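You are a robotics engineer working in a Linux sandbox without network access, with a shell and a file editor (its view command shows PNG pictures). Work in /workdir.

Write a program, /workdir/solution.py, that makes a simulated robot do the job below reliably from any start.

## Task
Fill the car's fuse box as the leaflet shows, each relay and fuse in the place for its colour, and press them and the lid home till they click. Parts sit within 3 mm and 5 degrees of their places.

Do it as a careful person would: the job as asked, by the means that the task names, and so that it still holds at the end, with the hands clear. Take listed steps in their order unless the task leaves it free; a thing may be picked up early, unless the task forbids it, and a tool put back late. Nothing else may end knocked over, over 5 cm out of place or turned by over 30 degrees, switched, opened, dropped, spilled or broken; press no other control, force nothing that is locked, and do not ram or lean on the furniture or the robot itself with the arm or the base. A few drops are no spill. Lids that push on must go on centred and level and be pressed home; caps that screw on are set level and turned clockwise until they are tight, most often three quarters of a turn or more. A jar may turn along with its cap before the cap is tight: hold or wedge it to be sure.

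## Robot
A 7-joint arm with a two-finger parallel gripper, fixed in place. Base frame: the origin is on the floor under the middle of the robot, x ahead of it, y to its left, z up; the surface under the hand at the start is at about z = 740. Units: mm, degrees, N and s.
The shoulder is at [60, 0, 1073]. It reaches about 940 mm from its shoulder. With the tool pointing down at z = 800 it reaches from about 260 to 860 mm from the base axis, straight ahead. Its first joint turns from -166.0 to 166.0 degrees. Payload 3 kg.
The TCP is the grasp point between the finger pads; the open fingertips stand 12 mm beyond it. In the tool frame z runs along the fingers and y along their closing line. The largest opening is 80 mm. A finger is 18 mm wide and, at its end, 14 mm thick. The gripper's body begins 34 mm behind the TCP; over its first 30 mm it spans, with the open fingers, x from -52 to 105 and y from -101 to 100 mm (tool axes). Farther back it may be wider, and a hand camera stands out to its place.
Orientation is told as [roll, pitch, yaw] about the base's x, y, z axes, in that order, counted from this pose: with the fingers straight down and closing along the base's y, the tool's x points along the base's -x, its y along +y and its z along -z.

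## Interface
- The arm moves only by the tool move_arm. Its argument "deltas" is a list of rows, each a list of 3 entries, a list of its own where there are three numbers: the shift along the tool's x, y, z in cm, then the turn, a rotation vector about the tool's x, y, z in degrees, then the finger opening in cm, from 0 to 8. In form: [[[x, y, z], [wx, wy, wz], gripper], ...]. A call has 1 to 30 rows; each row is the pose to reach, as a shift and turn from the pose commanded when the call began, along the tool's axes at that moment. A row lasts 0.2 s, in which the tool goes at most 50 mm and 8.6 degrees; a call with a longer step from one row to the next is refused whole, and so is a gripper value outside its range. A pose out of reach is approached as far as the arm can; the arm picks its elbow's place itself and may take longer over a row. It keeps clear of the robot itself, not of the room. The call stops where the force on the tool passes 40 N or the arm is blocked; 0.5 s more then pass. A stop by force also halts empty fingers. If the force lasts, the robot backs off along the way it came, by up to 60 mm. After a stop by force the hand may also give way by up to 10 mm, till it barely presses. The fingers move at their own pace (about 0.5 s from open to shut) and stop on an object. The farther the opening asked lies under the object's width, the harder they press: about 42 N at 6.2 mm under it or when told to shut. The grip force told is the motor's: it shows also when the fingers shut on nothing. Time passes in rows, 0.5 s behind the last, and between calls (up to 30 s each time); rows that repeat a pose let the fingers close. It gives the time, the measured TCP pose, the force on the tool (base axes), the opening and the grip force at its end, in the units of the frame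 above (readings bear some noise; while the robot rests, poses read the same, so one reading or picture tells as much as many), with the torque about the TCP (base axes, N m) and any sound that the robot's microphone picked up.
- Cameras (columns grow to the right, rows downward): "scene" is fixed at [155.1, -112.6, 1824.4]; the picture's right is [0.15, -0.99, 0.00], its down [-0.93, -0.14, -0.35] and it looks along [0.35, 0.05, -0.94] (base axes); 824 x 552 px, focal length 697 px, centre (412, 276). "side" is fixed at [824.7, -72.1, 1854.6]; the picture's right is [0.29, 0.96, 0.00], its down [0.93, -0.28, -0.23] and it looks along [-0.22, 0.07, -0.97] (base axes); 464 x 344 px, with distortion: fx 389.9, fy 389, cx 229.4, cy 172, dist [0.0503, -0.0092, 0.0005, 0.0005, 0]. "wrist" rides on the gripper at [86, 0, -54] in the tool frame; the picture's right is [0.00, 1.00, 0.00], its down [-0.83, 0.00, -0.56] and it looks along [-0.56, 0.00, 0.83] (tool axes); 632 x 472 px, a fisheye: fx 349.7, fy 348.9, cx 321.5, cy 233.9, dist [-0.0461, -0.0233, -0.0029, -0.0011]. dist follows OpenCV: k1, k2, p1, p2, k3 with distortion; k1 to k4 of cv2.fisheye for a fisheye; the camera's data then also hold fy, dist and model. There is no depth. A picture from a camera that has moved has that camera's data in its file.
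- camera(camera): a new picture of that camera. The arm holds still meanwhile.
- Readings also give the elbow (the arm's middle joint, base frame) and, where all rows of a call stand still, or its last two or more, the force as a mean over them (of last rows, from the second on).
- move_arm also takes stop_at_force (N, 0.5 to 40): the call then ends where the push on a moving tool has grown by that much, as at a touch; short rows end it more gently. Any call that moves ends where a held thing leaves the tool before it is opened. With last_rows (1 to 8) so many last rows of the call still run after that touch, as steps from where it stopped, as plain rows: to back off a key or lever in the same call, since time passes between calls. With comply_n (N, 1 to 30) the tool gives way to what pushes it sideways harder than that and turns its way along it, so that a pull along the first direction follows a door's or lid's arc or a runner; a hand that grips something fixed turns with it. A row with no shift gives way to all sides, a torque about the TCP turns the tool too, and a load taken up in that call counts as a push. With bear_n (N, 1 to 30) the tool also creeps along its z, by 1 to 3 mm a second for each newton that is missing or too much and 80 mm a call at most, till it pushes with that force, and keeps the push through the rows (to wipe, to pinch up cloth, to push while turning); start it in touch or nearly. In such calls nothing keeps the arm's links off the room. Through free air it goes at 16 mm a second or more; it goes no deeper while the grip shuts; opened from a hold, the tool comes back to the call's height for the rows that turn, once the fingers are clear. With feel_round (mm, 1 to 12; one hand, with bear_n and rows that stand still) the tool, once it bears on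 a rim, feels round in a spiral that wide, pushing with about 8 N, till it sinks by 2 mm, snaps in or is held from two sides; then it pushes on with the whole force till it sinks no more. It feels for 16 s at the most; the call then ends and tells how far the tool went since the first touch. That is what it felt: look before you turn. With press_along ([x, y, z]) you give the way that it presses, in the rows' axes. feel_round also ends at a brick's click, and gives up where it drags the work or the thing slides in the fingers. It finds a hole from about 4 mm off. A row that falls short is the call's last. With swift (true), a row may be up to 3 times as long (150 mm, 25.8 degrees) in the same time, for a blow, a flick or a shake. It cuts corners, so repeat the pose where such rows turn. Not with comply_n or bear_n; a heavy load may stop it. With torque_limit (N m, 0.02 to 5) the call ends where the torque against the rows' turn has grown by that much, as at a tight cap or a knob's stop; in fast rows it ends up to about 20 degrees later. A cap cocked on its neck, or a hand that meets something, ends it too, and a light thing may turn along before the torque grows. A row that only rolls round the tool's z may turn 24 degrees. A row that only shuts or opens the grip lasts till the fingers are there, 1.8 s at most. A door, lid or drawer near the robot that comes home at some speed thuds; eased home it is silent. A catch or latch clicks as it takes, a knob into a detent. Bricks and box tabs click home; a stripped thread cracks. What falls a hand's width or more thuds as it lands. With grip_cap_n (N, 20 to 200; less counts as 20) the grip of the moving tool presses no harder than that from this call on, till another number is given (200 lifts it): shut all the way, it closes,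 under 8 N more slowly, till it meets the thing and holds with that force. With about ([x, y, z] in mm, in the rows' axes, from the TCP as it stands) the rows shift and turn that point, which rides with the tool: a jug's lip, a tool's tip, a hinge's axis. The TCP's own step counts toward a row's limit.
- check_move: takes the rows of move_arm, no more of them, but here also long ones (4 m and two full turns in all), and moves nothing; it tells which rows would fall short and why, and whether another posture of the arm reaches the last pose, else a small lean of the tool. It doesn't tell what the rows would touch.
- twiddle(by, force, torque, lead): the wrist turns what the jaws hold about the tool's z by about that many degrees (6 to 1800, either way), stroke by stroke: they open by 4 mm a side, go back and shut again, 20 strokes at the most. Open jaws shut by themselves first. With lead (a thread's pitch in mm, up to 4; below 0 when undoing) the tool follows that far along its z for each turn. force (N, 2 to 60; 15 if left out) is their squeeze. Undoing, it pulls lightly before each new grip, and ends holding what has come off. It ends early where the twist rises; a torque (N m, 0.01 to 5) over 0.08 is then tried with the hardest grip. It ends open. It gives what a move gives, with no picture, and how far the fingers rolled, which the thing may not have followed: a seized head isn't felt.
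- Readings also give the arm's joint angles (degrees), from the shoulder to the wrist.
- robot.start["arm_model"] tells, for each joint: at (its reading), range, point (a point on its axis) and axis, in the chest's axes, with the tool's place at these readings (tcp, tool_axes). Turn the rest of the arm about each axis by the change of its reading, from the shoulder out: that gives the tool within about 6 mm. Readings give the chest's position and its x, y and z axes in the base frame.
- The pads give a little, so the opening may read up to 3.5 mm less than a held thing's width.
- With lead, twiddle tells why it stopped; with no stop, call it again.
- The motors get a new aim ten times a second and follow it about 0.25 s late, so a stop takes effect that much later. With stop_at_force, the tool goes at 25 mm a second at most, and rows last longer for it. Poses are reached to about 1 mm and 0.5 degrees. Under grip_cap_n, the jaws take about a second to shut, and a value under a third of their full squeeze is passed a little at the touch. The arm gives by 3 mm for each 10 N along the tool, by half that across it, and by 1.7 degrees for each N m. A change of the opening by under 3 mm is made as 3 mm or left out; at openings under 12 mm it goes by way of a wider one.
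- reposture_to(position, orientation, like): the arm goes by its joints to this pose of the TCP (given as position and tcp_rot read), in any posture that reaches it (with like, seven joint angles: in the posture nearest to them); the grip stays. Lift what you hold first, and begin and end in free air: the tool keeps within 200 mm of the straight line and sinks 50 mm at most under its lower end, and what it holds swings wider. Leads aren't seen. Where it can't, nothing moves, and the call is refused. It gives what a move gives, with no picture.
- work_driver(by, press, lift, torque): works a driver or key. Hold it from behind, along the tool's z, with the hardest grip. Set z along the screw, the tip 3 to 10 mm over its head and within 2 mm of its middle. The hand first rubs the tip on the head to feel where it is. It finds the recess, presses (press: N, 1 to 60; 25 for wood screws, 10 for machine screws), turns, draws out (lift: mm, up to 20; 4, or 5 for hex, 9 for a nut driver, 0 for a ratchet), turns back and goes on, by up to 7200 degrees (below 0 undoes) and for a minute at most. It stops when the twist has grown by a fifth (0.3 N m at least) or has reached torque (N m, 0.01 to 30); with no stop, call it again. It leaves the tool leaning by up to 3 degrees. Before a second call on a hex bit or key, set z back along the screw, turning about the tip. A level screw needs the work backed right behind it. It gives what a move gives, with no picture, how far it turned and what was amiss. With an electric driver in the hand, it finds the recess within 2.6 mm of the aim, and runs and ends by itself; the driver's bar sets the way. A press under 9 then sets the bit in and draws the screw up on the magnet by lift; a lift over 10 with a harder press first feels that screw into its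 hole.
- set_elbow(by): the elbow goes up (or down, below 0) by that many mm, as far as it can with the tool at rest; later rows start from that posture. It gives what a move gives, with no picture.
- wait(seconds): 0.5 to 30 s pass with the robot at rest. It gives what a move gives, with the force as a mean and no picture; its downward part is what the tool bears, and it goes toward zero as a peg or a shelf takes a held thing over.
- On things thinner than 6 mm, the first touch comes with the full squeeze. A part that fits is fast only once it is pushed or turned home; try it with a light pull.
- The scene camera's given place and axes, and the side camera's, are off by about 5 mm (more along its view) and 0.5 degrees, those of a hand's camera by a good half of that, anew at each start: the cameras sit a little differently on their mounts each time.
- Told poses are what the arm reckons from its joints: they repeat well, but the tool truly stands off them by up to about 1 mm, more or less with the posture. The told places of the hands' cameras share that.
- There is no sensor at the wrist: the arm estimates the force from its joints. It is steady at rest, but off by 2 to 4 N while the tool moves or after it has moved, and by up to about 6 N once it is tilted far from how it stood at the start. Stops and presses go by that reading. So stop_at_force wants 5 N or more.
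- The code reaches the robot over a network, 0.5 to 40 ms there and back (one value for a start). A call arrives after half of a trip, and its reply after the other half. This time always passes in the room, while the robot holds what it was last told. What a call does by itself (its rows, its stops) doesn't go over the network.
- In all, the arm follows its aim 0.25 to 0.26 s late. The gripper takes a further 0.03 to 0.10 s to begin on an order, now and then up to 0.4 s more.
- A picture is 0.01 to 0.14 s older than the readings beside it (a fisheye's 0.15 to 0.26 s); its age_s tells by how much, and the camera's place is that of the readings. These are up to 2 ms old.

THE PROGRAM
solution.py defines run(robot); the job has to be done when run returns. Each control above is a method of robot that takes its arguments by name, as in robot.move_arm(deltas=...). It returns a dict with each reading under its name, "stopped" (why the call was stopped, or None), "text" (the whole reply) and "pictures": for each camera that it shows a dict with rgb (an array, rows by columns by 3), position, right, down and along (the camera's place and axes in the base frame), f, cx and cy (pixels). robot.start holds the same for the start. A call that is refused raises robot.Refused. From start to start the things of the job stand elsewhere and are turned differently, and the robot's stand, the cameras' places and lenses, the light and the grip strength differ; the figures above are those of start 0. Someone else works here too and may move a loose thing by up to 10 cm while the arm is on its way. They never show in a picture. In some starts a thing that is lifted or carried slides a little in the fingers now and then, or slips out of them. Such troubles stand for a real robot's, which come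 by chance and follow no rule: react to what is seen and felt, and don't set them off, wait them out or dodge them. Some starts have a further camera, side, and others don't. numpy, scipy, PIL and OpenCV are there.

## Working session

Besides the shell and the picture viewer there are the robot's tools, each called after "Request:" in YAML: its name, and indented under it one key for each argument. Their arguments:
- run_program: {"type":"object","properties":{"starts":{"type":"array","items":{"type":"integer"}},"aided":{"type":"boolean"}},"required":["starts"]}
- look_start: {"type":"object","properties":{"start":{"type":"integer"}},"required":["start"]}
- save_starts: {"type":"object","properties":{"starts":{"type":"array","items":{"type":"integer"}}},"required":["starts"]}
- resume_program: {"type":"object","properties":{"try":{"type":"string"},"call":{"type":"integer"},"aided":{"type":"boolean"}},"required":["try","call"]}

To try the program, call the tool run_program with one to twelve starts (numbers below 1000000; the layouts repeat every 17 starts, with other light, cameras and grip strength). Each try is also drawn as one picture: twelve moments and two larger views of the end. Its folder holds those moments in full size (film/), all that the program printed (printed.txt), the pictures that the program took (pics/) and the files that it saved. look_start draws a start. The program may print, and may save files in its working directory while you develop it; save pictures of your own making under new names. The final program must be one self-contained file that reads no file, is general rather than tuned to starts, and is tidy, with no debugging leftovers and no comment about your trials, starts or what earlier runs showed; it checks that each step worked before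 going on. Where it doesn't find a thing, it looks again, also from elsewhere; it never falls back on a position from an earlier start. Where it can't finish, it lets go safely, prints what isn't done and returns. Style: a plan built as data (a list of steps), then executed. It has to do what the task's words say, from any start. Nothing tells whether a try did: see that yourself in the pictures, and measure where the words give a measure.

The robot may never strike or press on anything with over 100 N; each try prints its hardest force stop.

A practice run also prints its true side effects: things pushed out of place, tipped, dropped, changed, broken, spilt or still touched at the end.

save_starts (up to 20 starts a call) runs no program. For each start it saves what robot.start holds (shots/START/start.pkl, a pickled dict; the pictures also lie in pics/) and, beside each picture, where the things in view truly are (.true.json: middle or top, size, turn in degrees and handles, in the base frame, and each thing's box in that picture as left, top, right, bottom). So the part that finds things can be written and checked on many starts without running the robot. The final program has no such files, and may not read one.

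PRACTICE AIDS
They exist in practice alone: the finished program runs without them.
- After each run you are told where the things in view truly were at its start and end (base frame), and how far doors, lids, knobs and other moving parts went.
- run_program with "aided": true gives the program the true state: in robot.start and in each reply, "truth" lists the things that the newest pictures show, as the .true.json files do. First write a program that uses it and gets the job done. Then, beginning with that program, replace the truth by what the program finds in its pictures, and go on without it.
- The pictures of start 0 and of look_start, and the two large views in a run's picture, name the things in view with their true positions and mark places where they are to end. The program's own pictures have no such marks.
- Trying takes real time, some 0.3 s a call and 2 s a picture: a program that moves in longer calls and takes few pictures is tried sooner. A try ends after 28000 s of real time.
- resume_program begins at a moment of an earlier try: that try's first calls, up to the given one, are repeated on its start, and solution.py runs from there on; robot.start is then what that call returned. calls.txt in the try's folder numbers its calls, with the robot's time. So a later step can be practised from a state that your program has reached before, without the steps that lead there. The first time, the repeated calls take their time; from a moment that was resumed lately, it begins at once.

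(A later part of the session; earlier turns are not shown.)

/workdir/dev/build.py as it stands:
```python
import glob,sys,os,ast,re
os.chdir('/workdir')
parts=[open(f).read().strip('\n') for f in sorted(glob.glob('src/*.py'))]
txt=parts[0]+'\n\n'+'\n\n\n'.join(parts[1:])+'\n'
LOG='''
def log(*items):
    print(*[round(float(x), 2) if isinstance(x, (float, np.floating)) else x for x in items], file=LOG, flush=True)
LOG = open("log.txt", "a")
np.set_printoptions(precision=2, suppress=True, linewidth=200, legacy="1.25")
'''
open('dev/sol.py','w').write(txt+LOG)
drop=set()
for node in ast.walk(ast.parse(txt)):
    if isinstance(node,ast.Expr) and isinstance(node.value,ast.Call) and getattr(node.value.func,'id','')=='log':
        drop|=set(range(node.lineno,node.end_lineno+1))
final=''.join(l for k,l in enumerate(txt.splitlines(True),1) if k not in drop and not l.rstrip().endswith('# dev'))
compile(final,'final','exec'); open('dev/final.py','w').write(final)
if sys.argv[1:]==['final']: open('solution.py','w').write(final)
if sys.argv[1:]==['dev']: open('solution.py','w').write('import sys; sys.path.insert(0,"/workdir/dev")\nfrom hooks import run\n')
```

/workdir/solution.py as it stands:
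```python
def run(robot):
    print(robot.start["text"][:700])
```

Request:
resume_program:
  try: "038_start1024"
  call: 394

```text
start 1024: the program ran to its end; ended at 530 s after 0 calls; force stops 1, the hardest at 40 N; side effects: fb relay is still touched; picture: runs/041_start1024/film.png
truly, at the start (base frame, mm): fuse box middle [459.0, 528.0, 765.0], turned -117.0 degrees; blue fuse middle [315.0, 739.0, 767.0], turned -45.0 degrees; orange fuse middle [238.0, 661.0, 747.0], turned -146.0 degrees; yellow fuse middle [406.0, 716.0, 747.0], turned -141.0 degrees; green fuse middle [376.0, 766.0, 744.0], turned -176.0 degrees; yellow fuse middle [231.0, 774.0, 749.0], turned 143.0 degrees; red fuse middle [197.0, 683.0, 744.0], turned 19.0 degrees; green fuse middle [338.0, 611.0, 768.0], turned -135.0 degrees; orange fuse middle [381.0, 634.0, 749.0], turned -45.0 degrees; white relay middle [752.0, 238.0, 758.0], turned -40.0 degrees; black relay middle [555.0, 378.0, 750.0], turned 29.0 degrees; blue relay middle [647.0, 457.0, 756.0], turned 135.0 degrees; black relay middle [728.0, 151.0, 750.0], turned 142.0 degrees; green relay middle [651.0, 276.0, 768.0], turned -45.0 degrees; clear lid middle [812.0, 354.0, 779.0], turned 160.0 degrees; relay stand middle [704.0, 329.0, 750.0], turned -45.0 degrees
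truly, at the end (base frame, mm): fuse box middle [459.0, 528.0, 765.0], turned -117.0 degrees; blue fuse middle [315.0, 739.0, 767.0], turned -45.0 degrees; orange fuse middle [238.0, 661.0, 747.0], turned -146.0 degrees; yellow fuse middle [406.0, 716.0, 747.0], turned -141.0 degrees; green fuse middle [376.0, 766.0, 744.0], turned -176.0 degrees; yellow fuse middle [231.0, 774.0, 749.0], turned 143.0 degrees; red fuse middle [197.0, 683.0, 744.0], turned 19.0 degrees; green fuse middle [338.0, 611.0, 768.0], turned -135.0 degrees; orange fuse middle [381.0, 634.0, 749.0], turned -45.0 degrees; white relay middle [519.0, 574.0, 793.0], turned -117.0 degrees; black relay middle [473.0, 486.0, 797.0], turned -118.0 degrees; blue relay middle [487.0, 514.0, 793.0], turned -117.0 degrees; black relay middle [503.0, 544.0, 792.0], turned -117.0 degrees; green relay middle [652.0, 274.0, 768.0], turned -45.0 degrees; clear lid middle [406.0, 239.0, 772.0], turned -45.0 degrees; fuse stand middle [308.0, 704.0, 751.0], turned -45.0 degrees
t: 529.9
position: [472.1, 484.1, 810.6]
tcp_rot: [0.0, -14.7, 62.5]
wrist_force: [-0.5, -2.7, 32.1]
wrist_torque: [0.27, 0.19, 0.15]
grip_width: 27.4
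grasp_force: 36.6
joint angles: [39.7, 34.6, 9.0, 117.6, -4.6, 14.1, -11.6]
elbow: [241.1, 168.1, 1287.0]
joints allow a turn about the tool's z of: [170.0, -240.0]
chest position: [-0.5, -0.5, 1073.0]
chest axes: [[1.0, 0.0, 0.0005], [0.0, 1.0, 0.0006], [-0.0005, -0.0006, 1.0]]
stops so far: 1, the hardest at 40 N
```

Request:
resume_program:
  try: "038_start1024"
  call: 385

```text
start 1024: the program ran to its end; ended at 515 s after 0 calls; force stops 1, the hardest at 40 N; side effects: fb relay is still touched; picture: runs/042_start1024/film.png
truly, at the start (base frame, mm): fuse box middle [459.0, 528.0, 765.0], turned -117.0 degrees; blue fuse middle [315.0, 739.0, 767.0], turned -45.0 degrees; orange fuse middle [238.0, 661.0, 747.0], turned -146.0 degrees; yellow fuse middle [406.0, 716.0, 747.0], turned -141.0 degrees; green fuse middle [376.0, 766.0, 744.0], turned -176.0 degrees; yellow fuse middle [231.0, 774.0, 749.0], turned 143.0 degrees; red fuse middle [197.0, 683.0, 744.0], turned 19.0 degrees; green fuse middle [338.0, 611.0, 768.0], turned -135.0 degrees; orange fuse middle [381.0, 634.0, 749.0], turned -45.0 degrees; white relay middle [752.0, 238.0, 758.0], turned -40.0 degrees; black relay middle [555.0, 378.0, 750.0], turned 29.0 degrees; blue relay middle [647.0, 457.0, 756.0], turned 135.0 degrees; black relay middle [728.0, 151.0, 750.0], turned 142.0 degrees; green relay middle [651.0, 276.0, 768.0], turned -45.0 degrees; clear lid middle [812.0, 354.0, 779.0], turned 160.0 degrees; relay stand middle [704.0, 329.0, 750.0], turned -45.0 degrees
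truly, at the end (base frame, mm): fuse box middle [459.0, 528.0, 765.0], turned -117.0 degrees; blue fuse middle [315.0, 739.0, 767.0], turned -45.0 degrees; orange fuse middle [238.0, 661.0, 747.0], turned -146.0 degrees; yellow fuse middle [406.0, 716.0, 747.0], turned -141.0 degrees; green fuse middle [376.0, 766.0, 744.0], turned -176.0 degrees; yellow fuse middle [231.0, 774.0, 749.0], turned 143.0 degrees; red fuse middle [197.0, 683.0, 744.0], turned 19.0 degrees; green fuse middle [338.0, 611.0, 768.0], turned -135.0 degrees; orange fuse middle [381.0, 634.0, 749.0], turned -45.0 degrees; white relay middle [519.0, 574.0, 793.0], turned -117.0 degrees; black relay middle [473.0, 486.0, 797.0], turned -118.0 degrees; blue relay middle [487.0, 514.0, 793.0], turned -117.0 degrees; black relay middle [503.0, 544.0, 792.0], turned -117.0 degrees; green relay middle [652.0, 274.0, 768.0], turned -45.0 degrees; clear lid middle [406.0, 239.0, 772.0], turned -45.0 degrees; fuse stand middle [308.0, 704.0, 751.0], turned -45.0 degrees
t: 515.1
position: [471.7, 484.1, 810.8]
tcp_rot: [0.0, -14.3, 62.5]
wrist_force: [-0.1, -3.4, 23.9]
wrist_torque: [0.28, 0.06, 0.13]
grip_width: 27.4
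grasp_force: 36.6
joint angles: [40.0, 34.5, 8.9, 117.4, -4.4, 14.7, -11.7]
elbow: [240.1, 168.1, 1287.0]
joints allow a turn about the tool's z of: [170.0, -240.0]
chest position: [-0.4, -0.5, 1073.1]
chest axes: [[1.0, 0.0, 0.0004], [0.0, 1.0, 0.0005], [-0.0004, -0.0005, 1.0]]
stops so far: 1, the hardest at 40 N
```

Request:
resume_program:
  try: "038_start1024"
  call: 246

```text
start 1024: the program ran to its end; ended at 332 s after 0 calls; force stops 1, the hardest at 40 N; side effects: none; picture: runs/043_start1024/film.png
truly, at the start (base frame, mm): fuse box middle [459.0, 528.0, 765.0], turned -117.0 degrees; blue fuse middle [315.0, 739.0, 767.0], turned -45.0 degrees; orange fuse middle [238.0, 661.0, 747.0], turned -146.0 degrees; yellow fuse middle [406.0, 716.0, 747.0], turned -141.0 degrees; green fuse middle [376.0, 766.0, 744.0], turned -176.0 degrees; yellow fuse middle [231.0, 774.0, 749.0], turned 143.0 degrees; red fuse middle [197.0, 683.0, 744.0], turned 19.0 degrees; green fuse middle [338.0, 611.0, 768.0], turned -135.0 degrees; orange fuse middle [381.0, 634.0, 749.0], turned -45.0 degrees; white relay middle [752.0, 238.0, 758.0], turned -40.0 degrees; black relay middle [555.0, 378.0, 750.0], turned 29.0 degrees; blue relay middle [647.0, 457.0, 756.0], turned 135.0 degrees; black relay middle [728.0, 151.0, 750.0], turned 142.0 degrees; green relay middle [651.0, 276.0, 768.0], turned -45.0 degrees; clear lid middle [812.0, 354.0, 779.0], turned 160.0 degrees; relay stand middle [704.0, 329.0, 750.0], turned -45.0 degrees
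truly, at the end (base frame, mm): fuse box middle [459.0, 528.0, 765.0], turned -117.0 degrees; blue fuse middle [315.0, 739.0, 767.0], turned -45.0 degrees; orange fuse middle [238.0, 661.0, 747.0], turned -146.0 degrees; yellow fuse middle [406.0, 716.0, 747.0], turned -141.0 degrees; green fuse middle [376.0, 766.0, 744.0], turned -176.0 degrees; yellow fuse middle [231.0, 774.0, 749.0], turned 143.0 degrees; red fuse middle [197.0, 683.0, 744.0], turned 19.0 degrees; green fuse middle [338.0, 611.0, 768.0], turned -135.0 degrees; orange fuse middle [381.0, 634.0, 749.0], turned -45.0 degrees; white relay middle [518.0, 574.0, 793.0], turned -117.0 degrees; black relay middle [555.0, 378.0, 750.0], turned 29.0 degrees; blue relay middle [339.0, 264.0, 798.0], turned -63.0 degrees; black relay middle [503.0, 544.0, 792.0], turned -117.0 degrees; green relay middle [651.0, 276.0, 768.0], turned -45.0 degrees; clear lid middle [406.0, 239.0, 772.0], turned -45.0 degrees; relay stand middle [704.0, 329.0, 750.0], turned -45.0 degrees
taken
```

Request:
resume_program:
  try: "038_start1024"
  call: 138

```text
start 1024: the program ran to its end; ended at 193 s after 0 calls; force stops 1, the hardest at 40 N; side effects: none; picture: runs/044_start1024/film.png
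truly, at the start (base frame, mm): fuse box middle [459.0, 528.0, 765.0], turned -117.0 degrees; blue fuse middle [315.0, 739.0, 767.0], turned -45.0 degrees; orange fuse middle [238.0, 661.0, 747.0], turned -146.0 degrees; yellow fuse middle [406.0, 716.0, 747.0], turned -141.0 degrees; green fuse middle [376.0, 766.0, 744.0], turned -176.0 degrees; yellow fuse middle [231.0, 774.0, 749.0], turned 143.0 degrees; red fuse middle [197.0, 683.0, 744.0], turned 19.0 degrees; green fuse middle [338.0, 611.0, 768.0], turned -135.0 degrees; orange fuse middle [381.0, 634.0, 749.0], turned -45.0 degrees; white relay middle [752.0, 238.0, 758.0], turned -40.0 degrees; black relay middle [555.0, 378.0, 750.0], turned 29.0 degrees; blue relay middle [647.0, 457.0, 756.0], turned 135.0 degrees; black relay middle [728.0, 151.0, 750.0], turned 142.0 degrees; green relay middle [651.0, 276.0, 768.0], turned -45.0 degrees; clear lid middle [812.0, 354.0, 779.0], turned 160.0 degrees; relay stand middle [704.0, 329.0, 750.0], turned -45.0 degrees
truly, at the end (base frame, mm): fuse box middle [459.0, 528.0, 765.0], turned -117.0 degrees; blue fuse middle [315.0, 739.0, 767.0], turned -45.0 degrees; orange fuse middle [238.0, 661.0, 747.0], turned -146.0 degrees; yellow fuse middle [406.0, 716.0, 747.0], turned -141.0 degrees; green fuse middle [376.0, 766.0, 744.0], turned -176.0 degrees; yellow fuse middle [231.0, 774.0, 749.0], turned 143.0 degrees; red fuse middle [197.0, 683.0, 744.0], turned 19.0 degrees; green fuse middle [338.0, 611.0, 768.0], turned -135.0 degrees; orange fuse middle [381.0, 634.0, 749.0], turned -45.0 degrees; white relay middle [518.0, 574.0, 793.0], turned -117.0 degrees; black relay middle [555.0, 378.0, 750.0], turned 29.0 degrees; blue relay middle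 [647.0, 457.0, 756.0], turned 135.0 degrees; black relay middle [728.0, 151.0, 750.0], turned 142.0 degrees; green relay middle [651.0, 276.0, 768.0], turned -45.0 degrees; clear lid middle [406.0, 239.0, 772.0], turned -45.0 degrees; relay stand middle [704.0, 329.0, 750.0], turned -45.0 degrees
taken
```

Request:
resume_program:
  try: "038_start1024"
  call: 71

```text
start 1024: the program ran to its end; ended at 102 s after 0 calls; force stops 0; side effects: none; picture: runs/045_start1024/film.png
truly, at the start (base frame, mm): fuse box middle [459.0, 528.0, 765.0], turned -117.0 degrees; blue fuse middle [315.0, 739.0, 767.0], turned -45.0 degrees; orange fuse middle [238.0, 661.0, 747.0], turned -146.0 degrees; yellow fuse middle [406.0, 716.0, 747.0], turned -141.0 degrees; green fuse middle [376.0, 766.0, 744.0], turned -176.0 degrees; yellow fuse middle [231.0, 774.0, 749.0], turned 143.0 degrees; red fuse middle [197.0, 683.0, 744.0], turned 19.0 degrees; green fuse middle [338.0, 611.0, 768.0], turned -135.0 degrees; orange fuse middle [381.0, 634.0, 749.0], turned -45.0 degrees; white relay middle [752.0, 238.0, 758.0], turned -40.0 degrees; black relay middle [555.0, 378.0, 750.0], turned 29.0 degrees; blue relay middle [647.0, 457.0, 756.0], turned 135.0 degrees; black relay middle [728.0, 151.0, 750.0], turned 142.0 degrees; green relay middle [651.0, 276.0, 768.0], turned -45.0 degrees; clear lid middle [812.0, 354.0, 779.0], turned 160.0 degrees; relay stand middle [704.0, 329.0, 750.0], turned -45.0 degrees
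truly, at the end (base frame, mm): fuse box middle [459.0, 528.0, 765.0], turned -117.0 degrees; blue fuse middle [315.0, 739.0, 767.0], turned -45.0 degrees; orange fuse middle [238.0, 661.0, 747.0], turned -146.0 degrees; yellow fuse middle [406.0, 716.0, 747.0], turned -141.0 degrees; green fuse middle [376.0, 766.0, 744.0], turned -176.0 degrees; yellow fuse middle [231.0, 774.0, 749.0], turned 143.0 degrees; red fuse middle [197.0, 683.0, 744.0], turned 19.0 degrees; green fuse middle [338.0, 611.0, 768.0], turned -135.0 degrees; orange fuse middle [381.0, 634.0, 749.0], turned -45.0 degrees; white relay middle [752.0, 238.0, 758.0], turned -103.0 degrees; black relay middle [555.0, 378.0, 750.0], turned 29.0 degrees; blue relay middle [647.0, 457.0, 756.0], turned 135.0 degrees; black relay middle [728.0, 151.0, 750.0], turned 142.0 degrees; green relay middle [651.0, 276.0, 768.0], turned -45.0 degrees; clear lid middle [406.0, 239.0, 772.0], turned -45.0 degrees; relay stand middle [704.0, 329.0, 750.0], turned -45.0 degrees
t: 101.5
position: [756.5, 244.1, 873.9]
tcp_rot: [-0.3, 0.0, -5.6]
wrist_force: [0.9, 1.1, 0.9]
mean force: [0.89, 1.13, 0.93]
wrist_torque: [-0.35, -0.08, 0.01]
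grip_width: 55.6
grasp_force: 0.0
joint angles: [24.8, 47.1, -7.4, 77.4, 6.2, 56.1, 21.8]
elbow: [325.0, 111.1, 1228.0]
joints allow a turn about the tool's z of: [110.0, -250.0]
chest position: [-0.0, 0.0, 1073.1]
chest axes: [[1.0, 0.0, 0.0], [0.0, 1.0, 0.0], [0.0, 0.0, 1.0]]
```

```bash
cd /workdir; awk '{printf "%s:%.1f%s ", $1, $2-p, substr($4,1,1)=="m"?"":substr($4,1,1); p=$2} NR==138{exit}' runs/038_start1024/calls.txt
```

```text
1:1.0 2:0.0c 3:1.8 4:0.7 5:0.1c 6:1.9 7:0.7 8:0.1c 9:1.9 10:0.7 11:0.1c 12:4.6 13:0.7 14:0.0c 15:2.6 16:1.2s 17:0.7 18:0.0c 19:2.5 20:0.8 21:0.0c 22:2.5 23:0.8 24:0.0c 25:4.3 26:0.8 27:0.0c 28:2.5 29:0.8 30:0.0c 31:2.6 32:0.7 33:0.0c 34:2.5 35:0.8 36:0.0c 37:14.6 38:3.6 39:0.7 40:0.1c 41:3.2 42:0.7 43:0.0c 44:1.3 45:1.1 46:0.8 47:0.7 48:0.7 49:0.7 50:0.7 51:3.8 52:1.1 53:1.5 54:0.7 55:0.1c 56:5.8 57:0.7 58:0.1c 59:0.8 60:0.7 61:0.7 62:0.7 63:1.0 64:0.7 65:2.8 66:1.2 67:1.1 68:1.5 69:1.6 70:4.9 71:0.7 72:0.1c 73:4.4 74:0.7 75:0.0c 76:1.6 77:1.3 78:0.7 79:3.8 80:1.1 81:1.5 82:5.7 83:0.8 84:0.1c 85:1.2 86:0.7 87:2.2 88:1.1 89:1.5 90:1.2 91:1.7 92:0.7 93:0.0c 94:3.3 95:0.7 96:0.0c 97:1.5 98:1.1 99:3.7 100:1.1 101:1.6 102:5.3 103:0.7 104:0.0c 105:1.9 106:0.7 107:0.8 108:0.7 109:0.0c 110:0.9 111:0.8 112:0.7 113:1.7 114:0.7 115:0.7 116:0.8 117:0.7 118:0.7 119:1.1 120:1.1 121:1.2 122:1.1 123:1.1 124:1.1 125:1.1 126:1.2 127:0.9 128:1.3 129:0.9 130:1.5 131:3.9 132:4.2 133:1.2s 134:0.7 135:0.0c 136:4.3 137:0.7 138:0.0c 
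```

Request:
resume_program:
  try: "038_start1024"
  call: 118

```text
start 1024: the program ran to its end; ended at 164 s after 0 calls; force stops 0; side effects: fb relay is still touched; picture: runs/046_start1024/film.png
truly, at the start (base frame, mm): fuse box middle [459.0, 528.0, 765.0], turned -117.0 degrees; blue fuse middle [315.0, 739.0, 767.0], turned -45.0 degrees; orange fuse middle [238.0, 661.0, 747.0], turned -146.0 degrees; yellow fuse middle [406.0, 716.0, 747.0], turned -141.0 degrees; green fuse middle [376.0, 766.0, 744.0], turned -176.0 degrees; yellow fuse middle [231.0, 774.0, 749.0], turned 143.0 degrees; red fuse middle [197.0, 683.0, 744.0], turned 19.0 degrees; green fuse middle [338.0, 611.0, 768.0], turned -135.0 degrees; orange fuse middle [381.0, 634.0, 749.0], turned -45.0 degrees; white relay middle [752.0, 238.0, 758.0], turned -40.0 degrees; black relay middle [555.0, 378.0, 750.0], turned 29.0 degrees; blue relay middle [647.0, 457.0, 756.0], turned 135.0 degrees; black relay middle [728.0, 151.0, 750.0], turned 142.0 degrees; green relay middle [651.0, 276.0, 768.0], turned -45.0 degrees; clear lid middle [812.0, 354.0, 779.0], turned 160.0 degrees; relay stand middle [704.0, 329.0, 750.0], turned -45.0 degrees
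truly, at the end (base frame, mm): fuse box middle [459.0, 528.0, 765.0], turned -117.0 degrees; blue fuse middle [315.0, 739.0, 767.0], turned -45.0 degrees; orange fuse middle [238.0, 661.0, 747.0], turned -146.0 degrees; yellow fuse middle [406.0, 716.0, 747.0], turned -141.0 degrees; green fuse middle [376.0, 766.0, 744.0], turned -176.0 degrees; yellow fuse middle [231.0, 774.0, 749.0], turned 143.0 degrees; red fuse middle [197.0, 683.0, 744.0], turned 19.0 degrees; green fuse middle [338.0, 611.0, 768.0], turned -135.0 degrees; orange fuse middle [381.0, 634.0, 749.0], turned -45.0 degrees; white relay middle [518.0, 574.0, 804.0], turned -117.0 degrees; black relay middle [555.0, 378.0, 750.0], turned 29.0 degrees; blue relay middle [647.0, 457.0, 756.0], turned 135.0 degrees; black relay middle [728.0, 151.0, 750.0], turned 142.0 degrees; green relay middle [651.0, 276.0, 768.0], turned -45.0 degrees; clear lid middle [406.0, 239.0, 772.0], turned -45.0 degrees; fuse box leaflet middle [677.0, 747.0, 873.0], turned -49.0 degrees
t: 164.4
position: [516.8, 571.2, 818.1]
tcp_rot: [-0.6, -18.4, 63.2]
wrist_force: [0.0, 0.5, -1.3]
wrist_torque: [-0.22, 0.01, -0.04]
grip_width: 27.4
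grasp_force: 36.6
joint angles: [55.5, 45.1, -4.2, 96.6, 16.0, 20.9, -24.2]
elbow: [224.1, 229.1, 1238.0]
joints allow a turn about the tool's z of: [170.0, -230.0]
chest position: [-0.0, 0.0, 1073.1]
chest axes: [[1.0, 0.0, 0.0], [0.0, 1.0, 0.0], [0.0, 0.0, 1.0]]
```

Request:
resume_program:
  try: "038_start1024"
  call: 127

```text
start 1024: the program ran to its end; ended at 174 s after 0 calls; force stops 0; side effects: fb relay is still touched; picture: runs/047_start1024/film.png
truly, at the start (base frame, mm): fuse box middle [459.0, 528.0, 765.0], turned -117.0 degrees; blue fuse middle [315.0, 739.0, 767.0], turned -45.0 degrees; orange fuse middle [238.0, 661.0, 747.0], turned -146.0 degrees; yellow fuse middle [406.0, 716.0, 747.0], turned -141.0 degrees; green fuse middle [376.0, 766.0, 744.0], turned -176.0 degrees; yellow fuse middle [231.0, 774.0, 749.0], turned 143.0 degrees; red fuse middle [197.0, 683.0, 744.0], turned 19.0 degrees; green fuse middle [338.0, 611.0, 768.0], turned -135.0 degrees; orange fuse middle [381.0, 634.0, 749.0], turned -45.0 degrees; white relay middle [752.0, 238.0, 758.0], turned -40.0 degrees; black relay middle [555.0, 378.0, 750.0], turned 29.0 degrees; blue relay middle [647.0, 457.0, 756.0], turned 135.0 degrees; black relay middle [728.0, 151.0, 750.0], turned 142.0 degrees; green relay middle [651.0, 276.0, 768.0], turned -45.0 degrees; clear lid middle [812.0, 354.0, 779.0], turned 160.0 degrees; relay stand middle [704.0, 329.0, 750.0], turned -45.0 degrees
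truly, at the end (base frame, mm): fuse box middle [459.0, 528.0, 765.0], turned -117.0 degrees; blue fuse middle [315.0, 739.0, 767.0], turned -45.0 degrees; orange fuse middle [238.0, 661.0, 747.0], turned -146.0 degrees; yellow fuse middle [406.0, 716.0, 747.0], turned -141.0 degrees; green fuse middle [376.0, 766.0, 744.0], turned -176.0 degrees; yellow fuse middle [231.0, 774.0, 749.0], turned 143.0 degrees; red fuse middle [197.0, 683.0, 744.0], turned 19.0 degrees; green fuse middle [338.0, 611.0, 768.0], turned -135.0 degrees; orange fuse middle [381.0, 634.0, 749.0], turned -45.0 degrees; white relay middle [518.0, 574.0, 793.0], turned -117.0 degrees; black relay middle [555.0, 378.0, 750.0], turned 29.0 degrees; blue relay middle [647.0, 457.0, 756.0], turned 135.0 degrees; black relay middle [728.0, 151.0, 750.0], turned 142.0 degrees; green relay middle [651.0, 276.0, 768.0], turned -45.0 degrees; clear lid middle [406.0, 239.0, 772.0], turned -45.0 degrees; fuse box leaflet middle [677.0, 747.0, 873.0], turned -49.0 degrees
t: 174.3
position: [516.9, 571.2, 806.6]
tcp_rot: [-0.4, -18.9, 62.8]
wrist_force: [-0.1, -0.1, 13.9]
wrist_torque: [-0.09, -0.07, 0.19]
grip_width: 27.4
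grasp_force: 36.6
joint angles: [55.0, 46.4, -3.5, 96.3, 16.3, 19.3, -24.3]
elbow: [228.1, 231.1, 1231.0]
joints allow a turn about the tool's z of: [170.0, -230.0]
chest position: [-0.2, -0.2, 1073.1]
chest axes: [[1.0, 0.0, 0.0002], [0.0, 1.0, 0.0003], [-0.0002, -0.0003, 1.0]]
```

Request:
resume_program:
  try: "038_start1024"
  call: 133

```text
start 1024: the program ran to its end; ended at 187 s after 0 calls; force stops 1, the hardest at 40 N; side effects: none; picture: runs/048_start1024/film.png
truly, at the start (base frame, mm): fuse box middle [459.0, 528.0, 765.0], turned -117.0 degrees; blue fuse middle [315.0, 739.0, 767.0], turned -45.0 degrees; orange fuse middle [238.0, 661.0, 747.0], turned -146.0 degrees; yellow fuse middle [406.0, 716.0, 747.0], turned -141.0 degrees; green fuse middle [376.0, 766.0, 744.0], turned -176.0 degrees; yellow fuse middle [231.0, 774.0, 749.0], turned 143.0 degrees; red fuse middle [197.0, 683.0, 744.0], turned 19.0 degrees; green fuse middle [338.0, 611.0, 768.0], turned -135.0 degrees; orange fuse middle [381.0, 634.0, 749.0], turned -45.0 degrees; white relay middle [752.0, 238.0, 758.0], turned -40.0 degrees; black relay middle [555.0, 378.0, 750.0], turned 29.0 degrees; blue relay middle [647.0, 457.0, 756.0], turned 135.0 degrees; black relay middle [728.0, 151.0, 750.0], turned 142.0 degrees; green relay middle [651.0, 276.0, 768.0], turned -45.0 degrees; clear lid middle [812.0, 354.0, 779.0], turned 160.0 degrees; relay stand middle [704.0, 329.0, 750.0], turned -45.0 degrees
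truly, at the end (base frame, mm): fuse box middle [459.0, 528.0, 765.0], turned -117.0 degrees; blue fuse middle [315.0, 739.0, 767.0], turned -45.0 degrees; orange fuse middle [238.0, 661.0, 747.0], turned -146.0 degrees; yellow fuse middle [406.0, 716.0, 747.0], turned -141.0 degrees; green fuse middle [376.0, 766.0, 744.0], turned -176.0 degrees; yellow fuse middle [231.0, 774.0, 749.0], turned 143.0 degrees; red fuse middle [197.0, 683.0, 744.0], turned 19.0 degrees; green fuse middle [338.0, 611.0, 768.0], turned -135.0 degrees; orange fuse middle [381.0, 634.0, 749.0], turned -45.0 degrees; white relay middle [518.0, 574.0, 793.0], turned -117.0 degrees; black relay middle [555.0, 378.0, 750.0], turned 29.0 degrees; blue relay middle [647.0, 457.0, 756.0], turned 135.0 degrees; black relay middle [728.0, 151.0, 750.0], turned 142.0 degrees; green relay middle [651.0, 276.0, 768.0], turned -45.0 degrees; clear lid middle [406.0, 239.0, 772.0], turned -45.0 degrees; relay stand middle [704.0, 329.0, 750.0], turned -45.0 degrees
t: 187.3
position: [735.5, 149.6, 866.1]
tcp_rot: [-0.1, 0.0, -52.0]
wrist_force: [-0.6, 1.1, 0.2]
wrist_torque: [-0.23, -0.18, -0.02]
grip_width: 56.3
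grasp_force: 0.1
joint angles: [26.4, 40.2, -16.5, 92.5, 13.9, 49.4, 56.5]
elbow: [307.1, 97.1, 1263.0]
out of reach, approached as far as the arm can: row 1
chest position: [-0.0, 0.0, 1073.1]
chest axes: [[1.0, 0.0, 0.0], [0.0, 1.0, 0.0], [0.0, 0.0, 1.0]]
stops so far: 1, the hardest at 40 N
```

Request:
resume_program:
  try: "038_start1024"
  call: 129

```text
start 1024: the program ran to its end; ended at 176 s after 0 calls; force stops 1, the hardest at 40 N; side effects: none; picture: runs/049_start1024/film.png
truly, at the start (base frame, mm): fuse box middle [459.0, 528.0, 765.0], turned -117.0 degrees; blue fuse middle [315.0, 739.0, 767.0], turned -45.0 degrees; orange fuse middle [238.0, 661.0, 747.0], turned -146.0 degrees; yellow fuse middle [406.0, 716.0, 747.0], turned -141.0 degrees; green fuse middle [376.0, 766.0, 744.0], turned -176.0 degrees; yellow fuse middle [231.0, 774.0, 749.0], turned 143.0 degrees; red fuse middle [197.0, 683.0, 744.0], turned 19.0 degrees; green fuse middle [338.0, 611.0, 768.0], turned -135.0 degrees; orange fuse middle [381.0, 634.0, 749.0], turned -45.0 degrees; white relay middle [752.0, 238.0, 758.0], turned -40.0 degrees; black relay middle [555.0, 378.0, 750.0], turned 29.0 degrees; blue relay middle [647.0, 457.0, 756.0], turned 135.0 degrees; black relay middle [728.0, 151.0, 750.0], turned 142.0 degrees; green relay middle [651.0, 276.0, 768.0], turned -45.0 degrees; clear lid middle [812.0, 354.0, 779.0], turned 160.0 degrees; relay stand middle [704.0, 329.0, 750.0], turned -45.0 degrees
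truly, at the end (base frame, mm): fuse box middle [459.0, 528.0, 765.0], turned -117.0 degrees; blue fuse middle [315.0, 739.0, 767.0], turned -45.0 degrees; orange fuse middle [238.0, 661.0, 747.0], turned -146.0 degrees; yellow fuse middle [406.0, 716.0, 747.0], turned -141.0 degrees; green fuse middle [376.0, 766.0, 744.0], turned -176.0 degrees; yellow fuse middle [231.0, 774.0, 749.0], turned 143.0 degrees; red fuse middle [197.0, 683.0, 744.0], turned 19.0 degrees; green fuse middle [338.0, 611.0, 768.0], turned -135.0 degrees; orange fuse middle [381.0, 634.0, 749.0], turned -45.0 degrees; white relay middle [518.0, 574.0, 793.0], turned -117.0 degrees; black relay middle [555.0, 378.0, 750.0], turned 29.0 degrees; blue relay middle [647.0, 457.0, 756.0], turned 135.0 degrees; black relay middle [728.0, 151.0, 750.0], turned 142.0 degrees; green relay middle [651.0, 276.0, 768.0], turned -45.0 degrees; clear lid middle [406.0, 239.0, 772.0], turned -45.0 degrees; fuse box leaflet middle [677.0, 747.0, 873.0], turned -49.0 degrees
t: 176.5
position: [517.1, 571.0, 804.7]
tcp_rot: [-0.3, -18.5, 62.8]
wrist_force: [-0.6, -1.8, -1.1]
mean force: [-0.31, -0.8, 4.17]
wrist_torque: [0.03, -0.11, 0.06]
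grip_width: 35.5
grasp_force: 0.0
joint angles: [55.0, 46.7, -3.5, 95.9, 16.2, 19.8, -24.2]
elbow: [229.0, 232.1, 1230.0]
joints allow a turn about the tool's z of: [170.0, -230.0]
chest position: [-0.0, -0.1, 1073.1]
chest axes: [[1.0, 0.0, 0.0], [0.0, 1.0, 0.0001], [0.0, -0.0001, 1.0]]
stops so far: 1, the hardest at 40 N
stopped in row 1: the force on the tool passed its limit at 40 N (the readings are from after the stop); the commanded pose is now the measured one
```

Request:
resume_program:
  try: "038_start1024"
  call: 128

```text
start 1024: the program ran to its end; ended at 176 s after 0 calls; force stops 0; side effects: fb relay is still touched; picture: runs/050_start1024/film.png
truly, at the start (base frame, mm): fuse box middle [459.0, 528.0, 765.0], turned -117.0 degrees; blue fuse middle [315.0, 739.0, 767.0], turned -45.0 degrees; orange fuse middle [238.0, 661.0, 747.0], turned -146.0 degrees; yellow fuse middle [406.0, 716.0, 747.0], turned -141.0 degrees; green fuse middle [376.0, 766.0, 744.0], turned -176.0 degrees; yellow fuse middle [231.0, 774.0, 749.0], turned 143.0 degrees; red fuse middle [197.0, 683.0, 744.0], turned 19.0 degrees; green fuse middle [338.0, 611.0, 768.0], turned -135.0 degrees; orange fuse middle [381.0, 634.0, 749.0], turned -45.0 degrees; white relay middle [752.0, 238.0, 758.0], turned -40.0 degrees; black relay middle [555.0, 378.0, 750.0], turned 29.0 degrees; blue relay middle [647.0, 457.0, 756.0], turned 135.0 degrees; black relay middle [728.0, 151.0, 750.0], turned 142.0 degrees; green relay middle [651.0, 276.0, 768.0], turned -45.0 degrees; clear lid middle [812.0, 354.0, 779.0], turned 160.0 degrees; relay stand middle [704.0, 329.0, 750.0], turned -45.0 degrees
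truly, at the end (base frame, mm): fuse box middle [459.0, 528.0, 765.0], turned -117.0 degrees; blue fuse middle [315.0, 739.0, 767.0], turned -45.0 degrees; orange fuse middle [238.0, 661.0, 747.0], turned -146.0 degrees; yellow fuse middle [406.0, 716.0, 747.0], turned -141.0 degrees; green fuse middle [376.0, 766.0, 744.0], turned -176.0 degrees; yellow fuse middle [231.0, 774.0, 749.0], turned 143.0 degrees; red fuse middle [197.0, 683.0, 744.0], turned 19.0 degrees; green fuse middle [338.0, 611.0, 768.0], turned -135.0 degrees; orange fuse middle [381.0, 634.0, 749.0], turned -45.0 degrees; white relay middle [518.0, 574.0, 793.0], turned -117.0 degrees; black relay middle [555.0, 378.0, 750.0], turned 29.0 degrees; blue relay middle [647.0, 457.0, 756.0], turned 135.0 degrees; black relay middle [728.0, 151.0, 750.0], turned 142.0 degrees; green relay middle [651.0, 276.0, 768.0], turned -45.0 degrees; clear lid middle [406.0, 239.0, 772.0], turned -45.0 degrees; fuse box leaflet middle [677.0, 747.0, 873.0], turned -49.0 degrees
t: 175.6
position: [517.0, 571.4, 806.6]
tcp_rot: [-0.3, -18.6, 62.8]
wrist_force: [0.8, 0.2, 3.7]
wrist_torque: [-0.07, -0.11, 0.13]
grip_width: 27.4
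grasp_force: 36.6
joint angles: [55.1, 46.5, -3.6, 96.0, 16.1, 19.9, -24.1]
elbow: [228.1, 231.1, 1231.0]
joints allow a turn about the tool's z of: [170.0, -230.0]
chest position: [-0.0, 0.0, 1073.1]
chest axes: [[1.0, 0.0, 0.0], [0.0, 1.0, 0.0], [0.0, 0.0, 1.0]]
```

```bash
cd /workdir; python3 dev/build.py dev; cmp dev/final.py dev/final_039.py && echo same
```

```text
same
```

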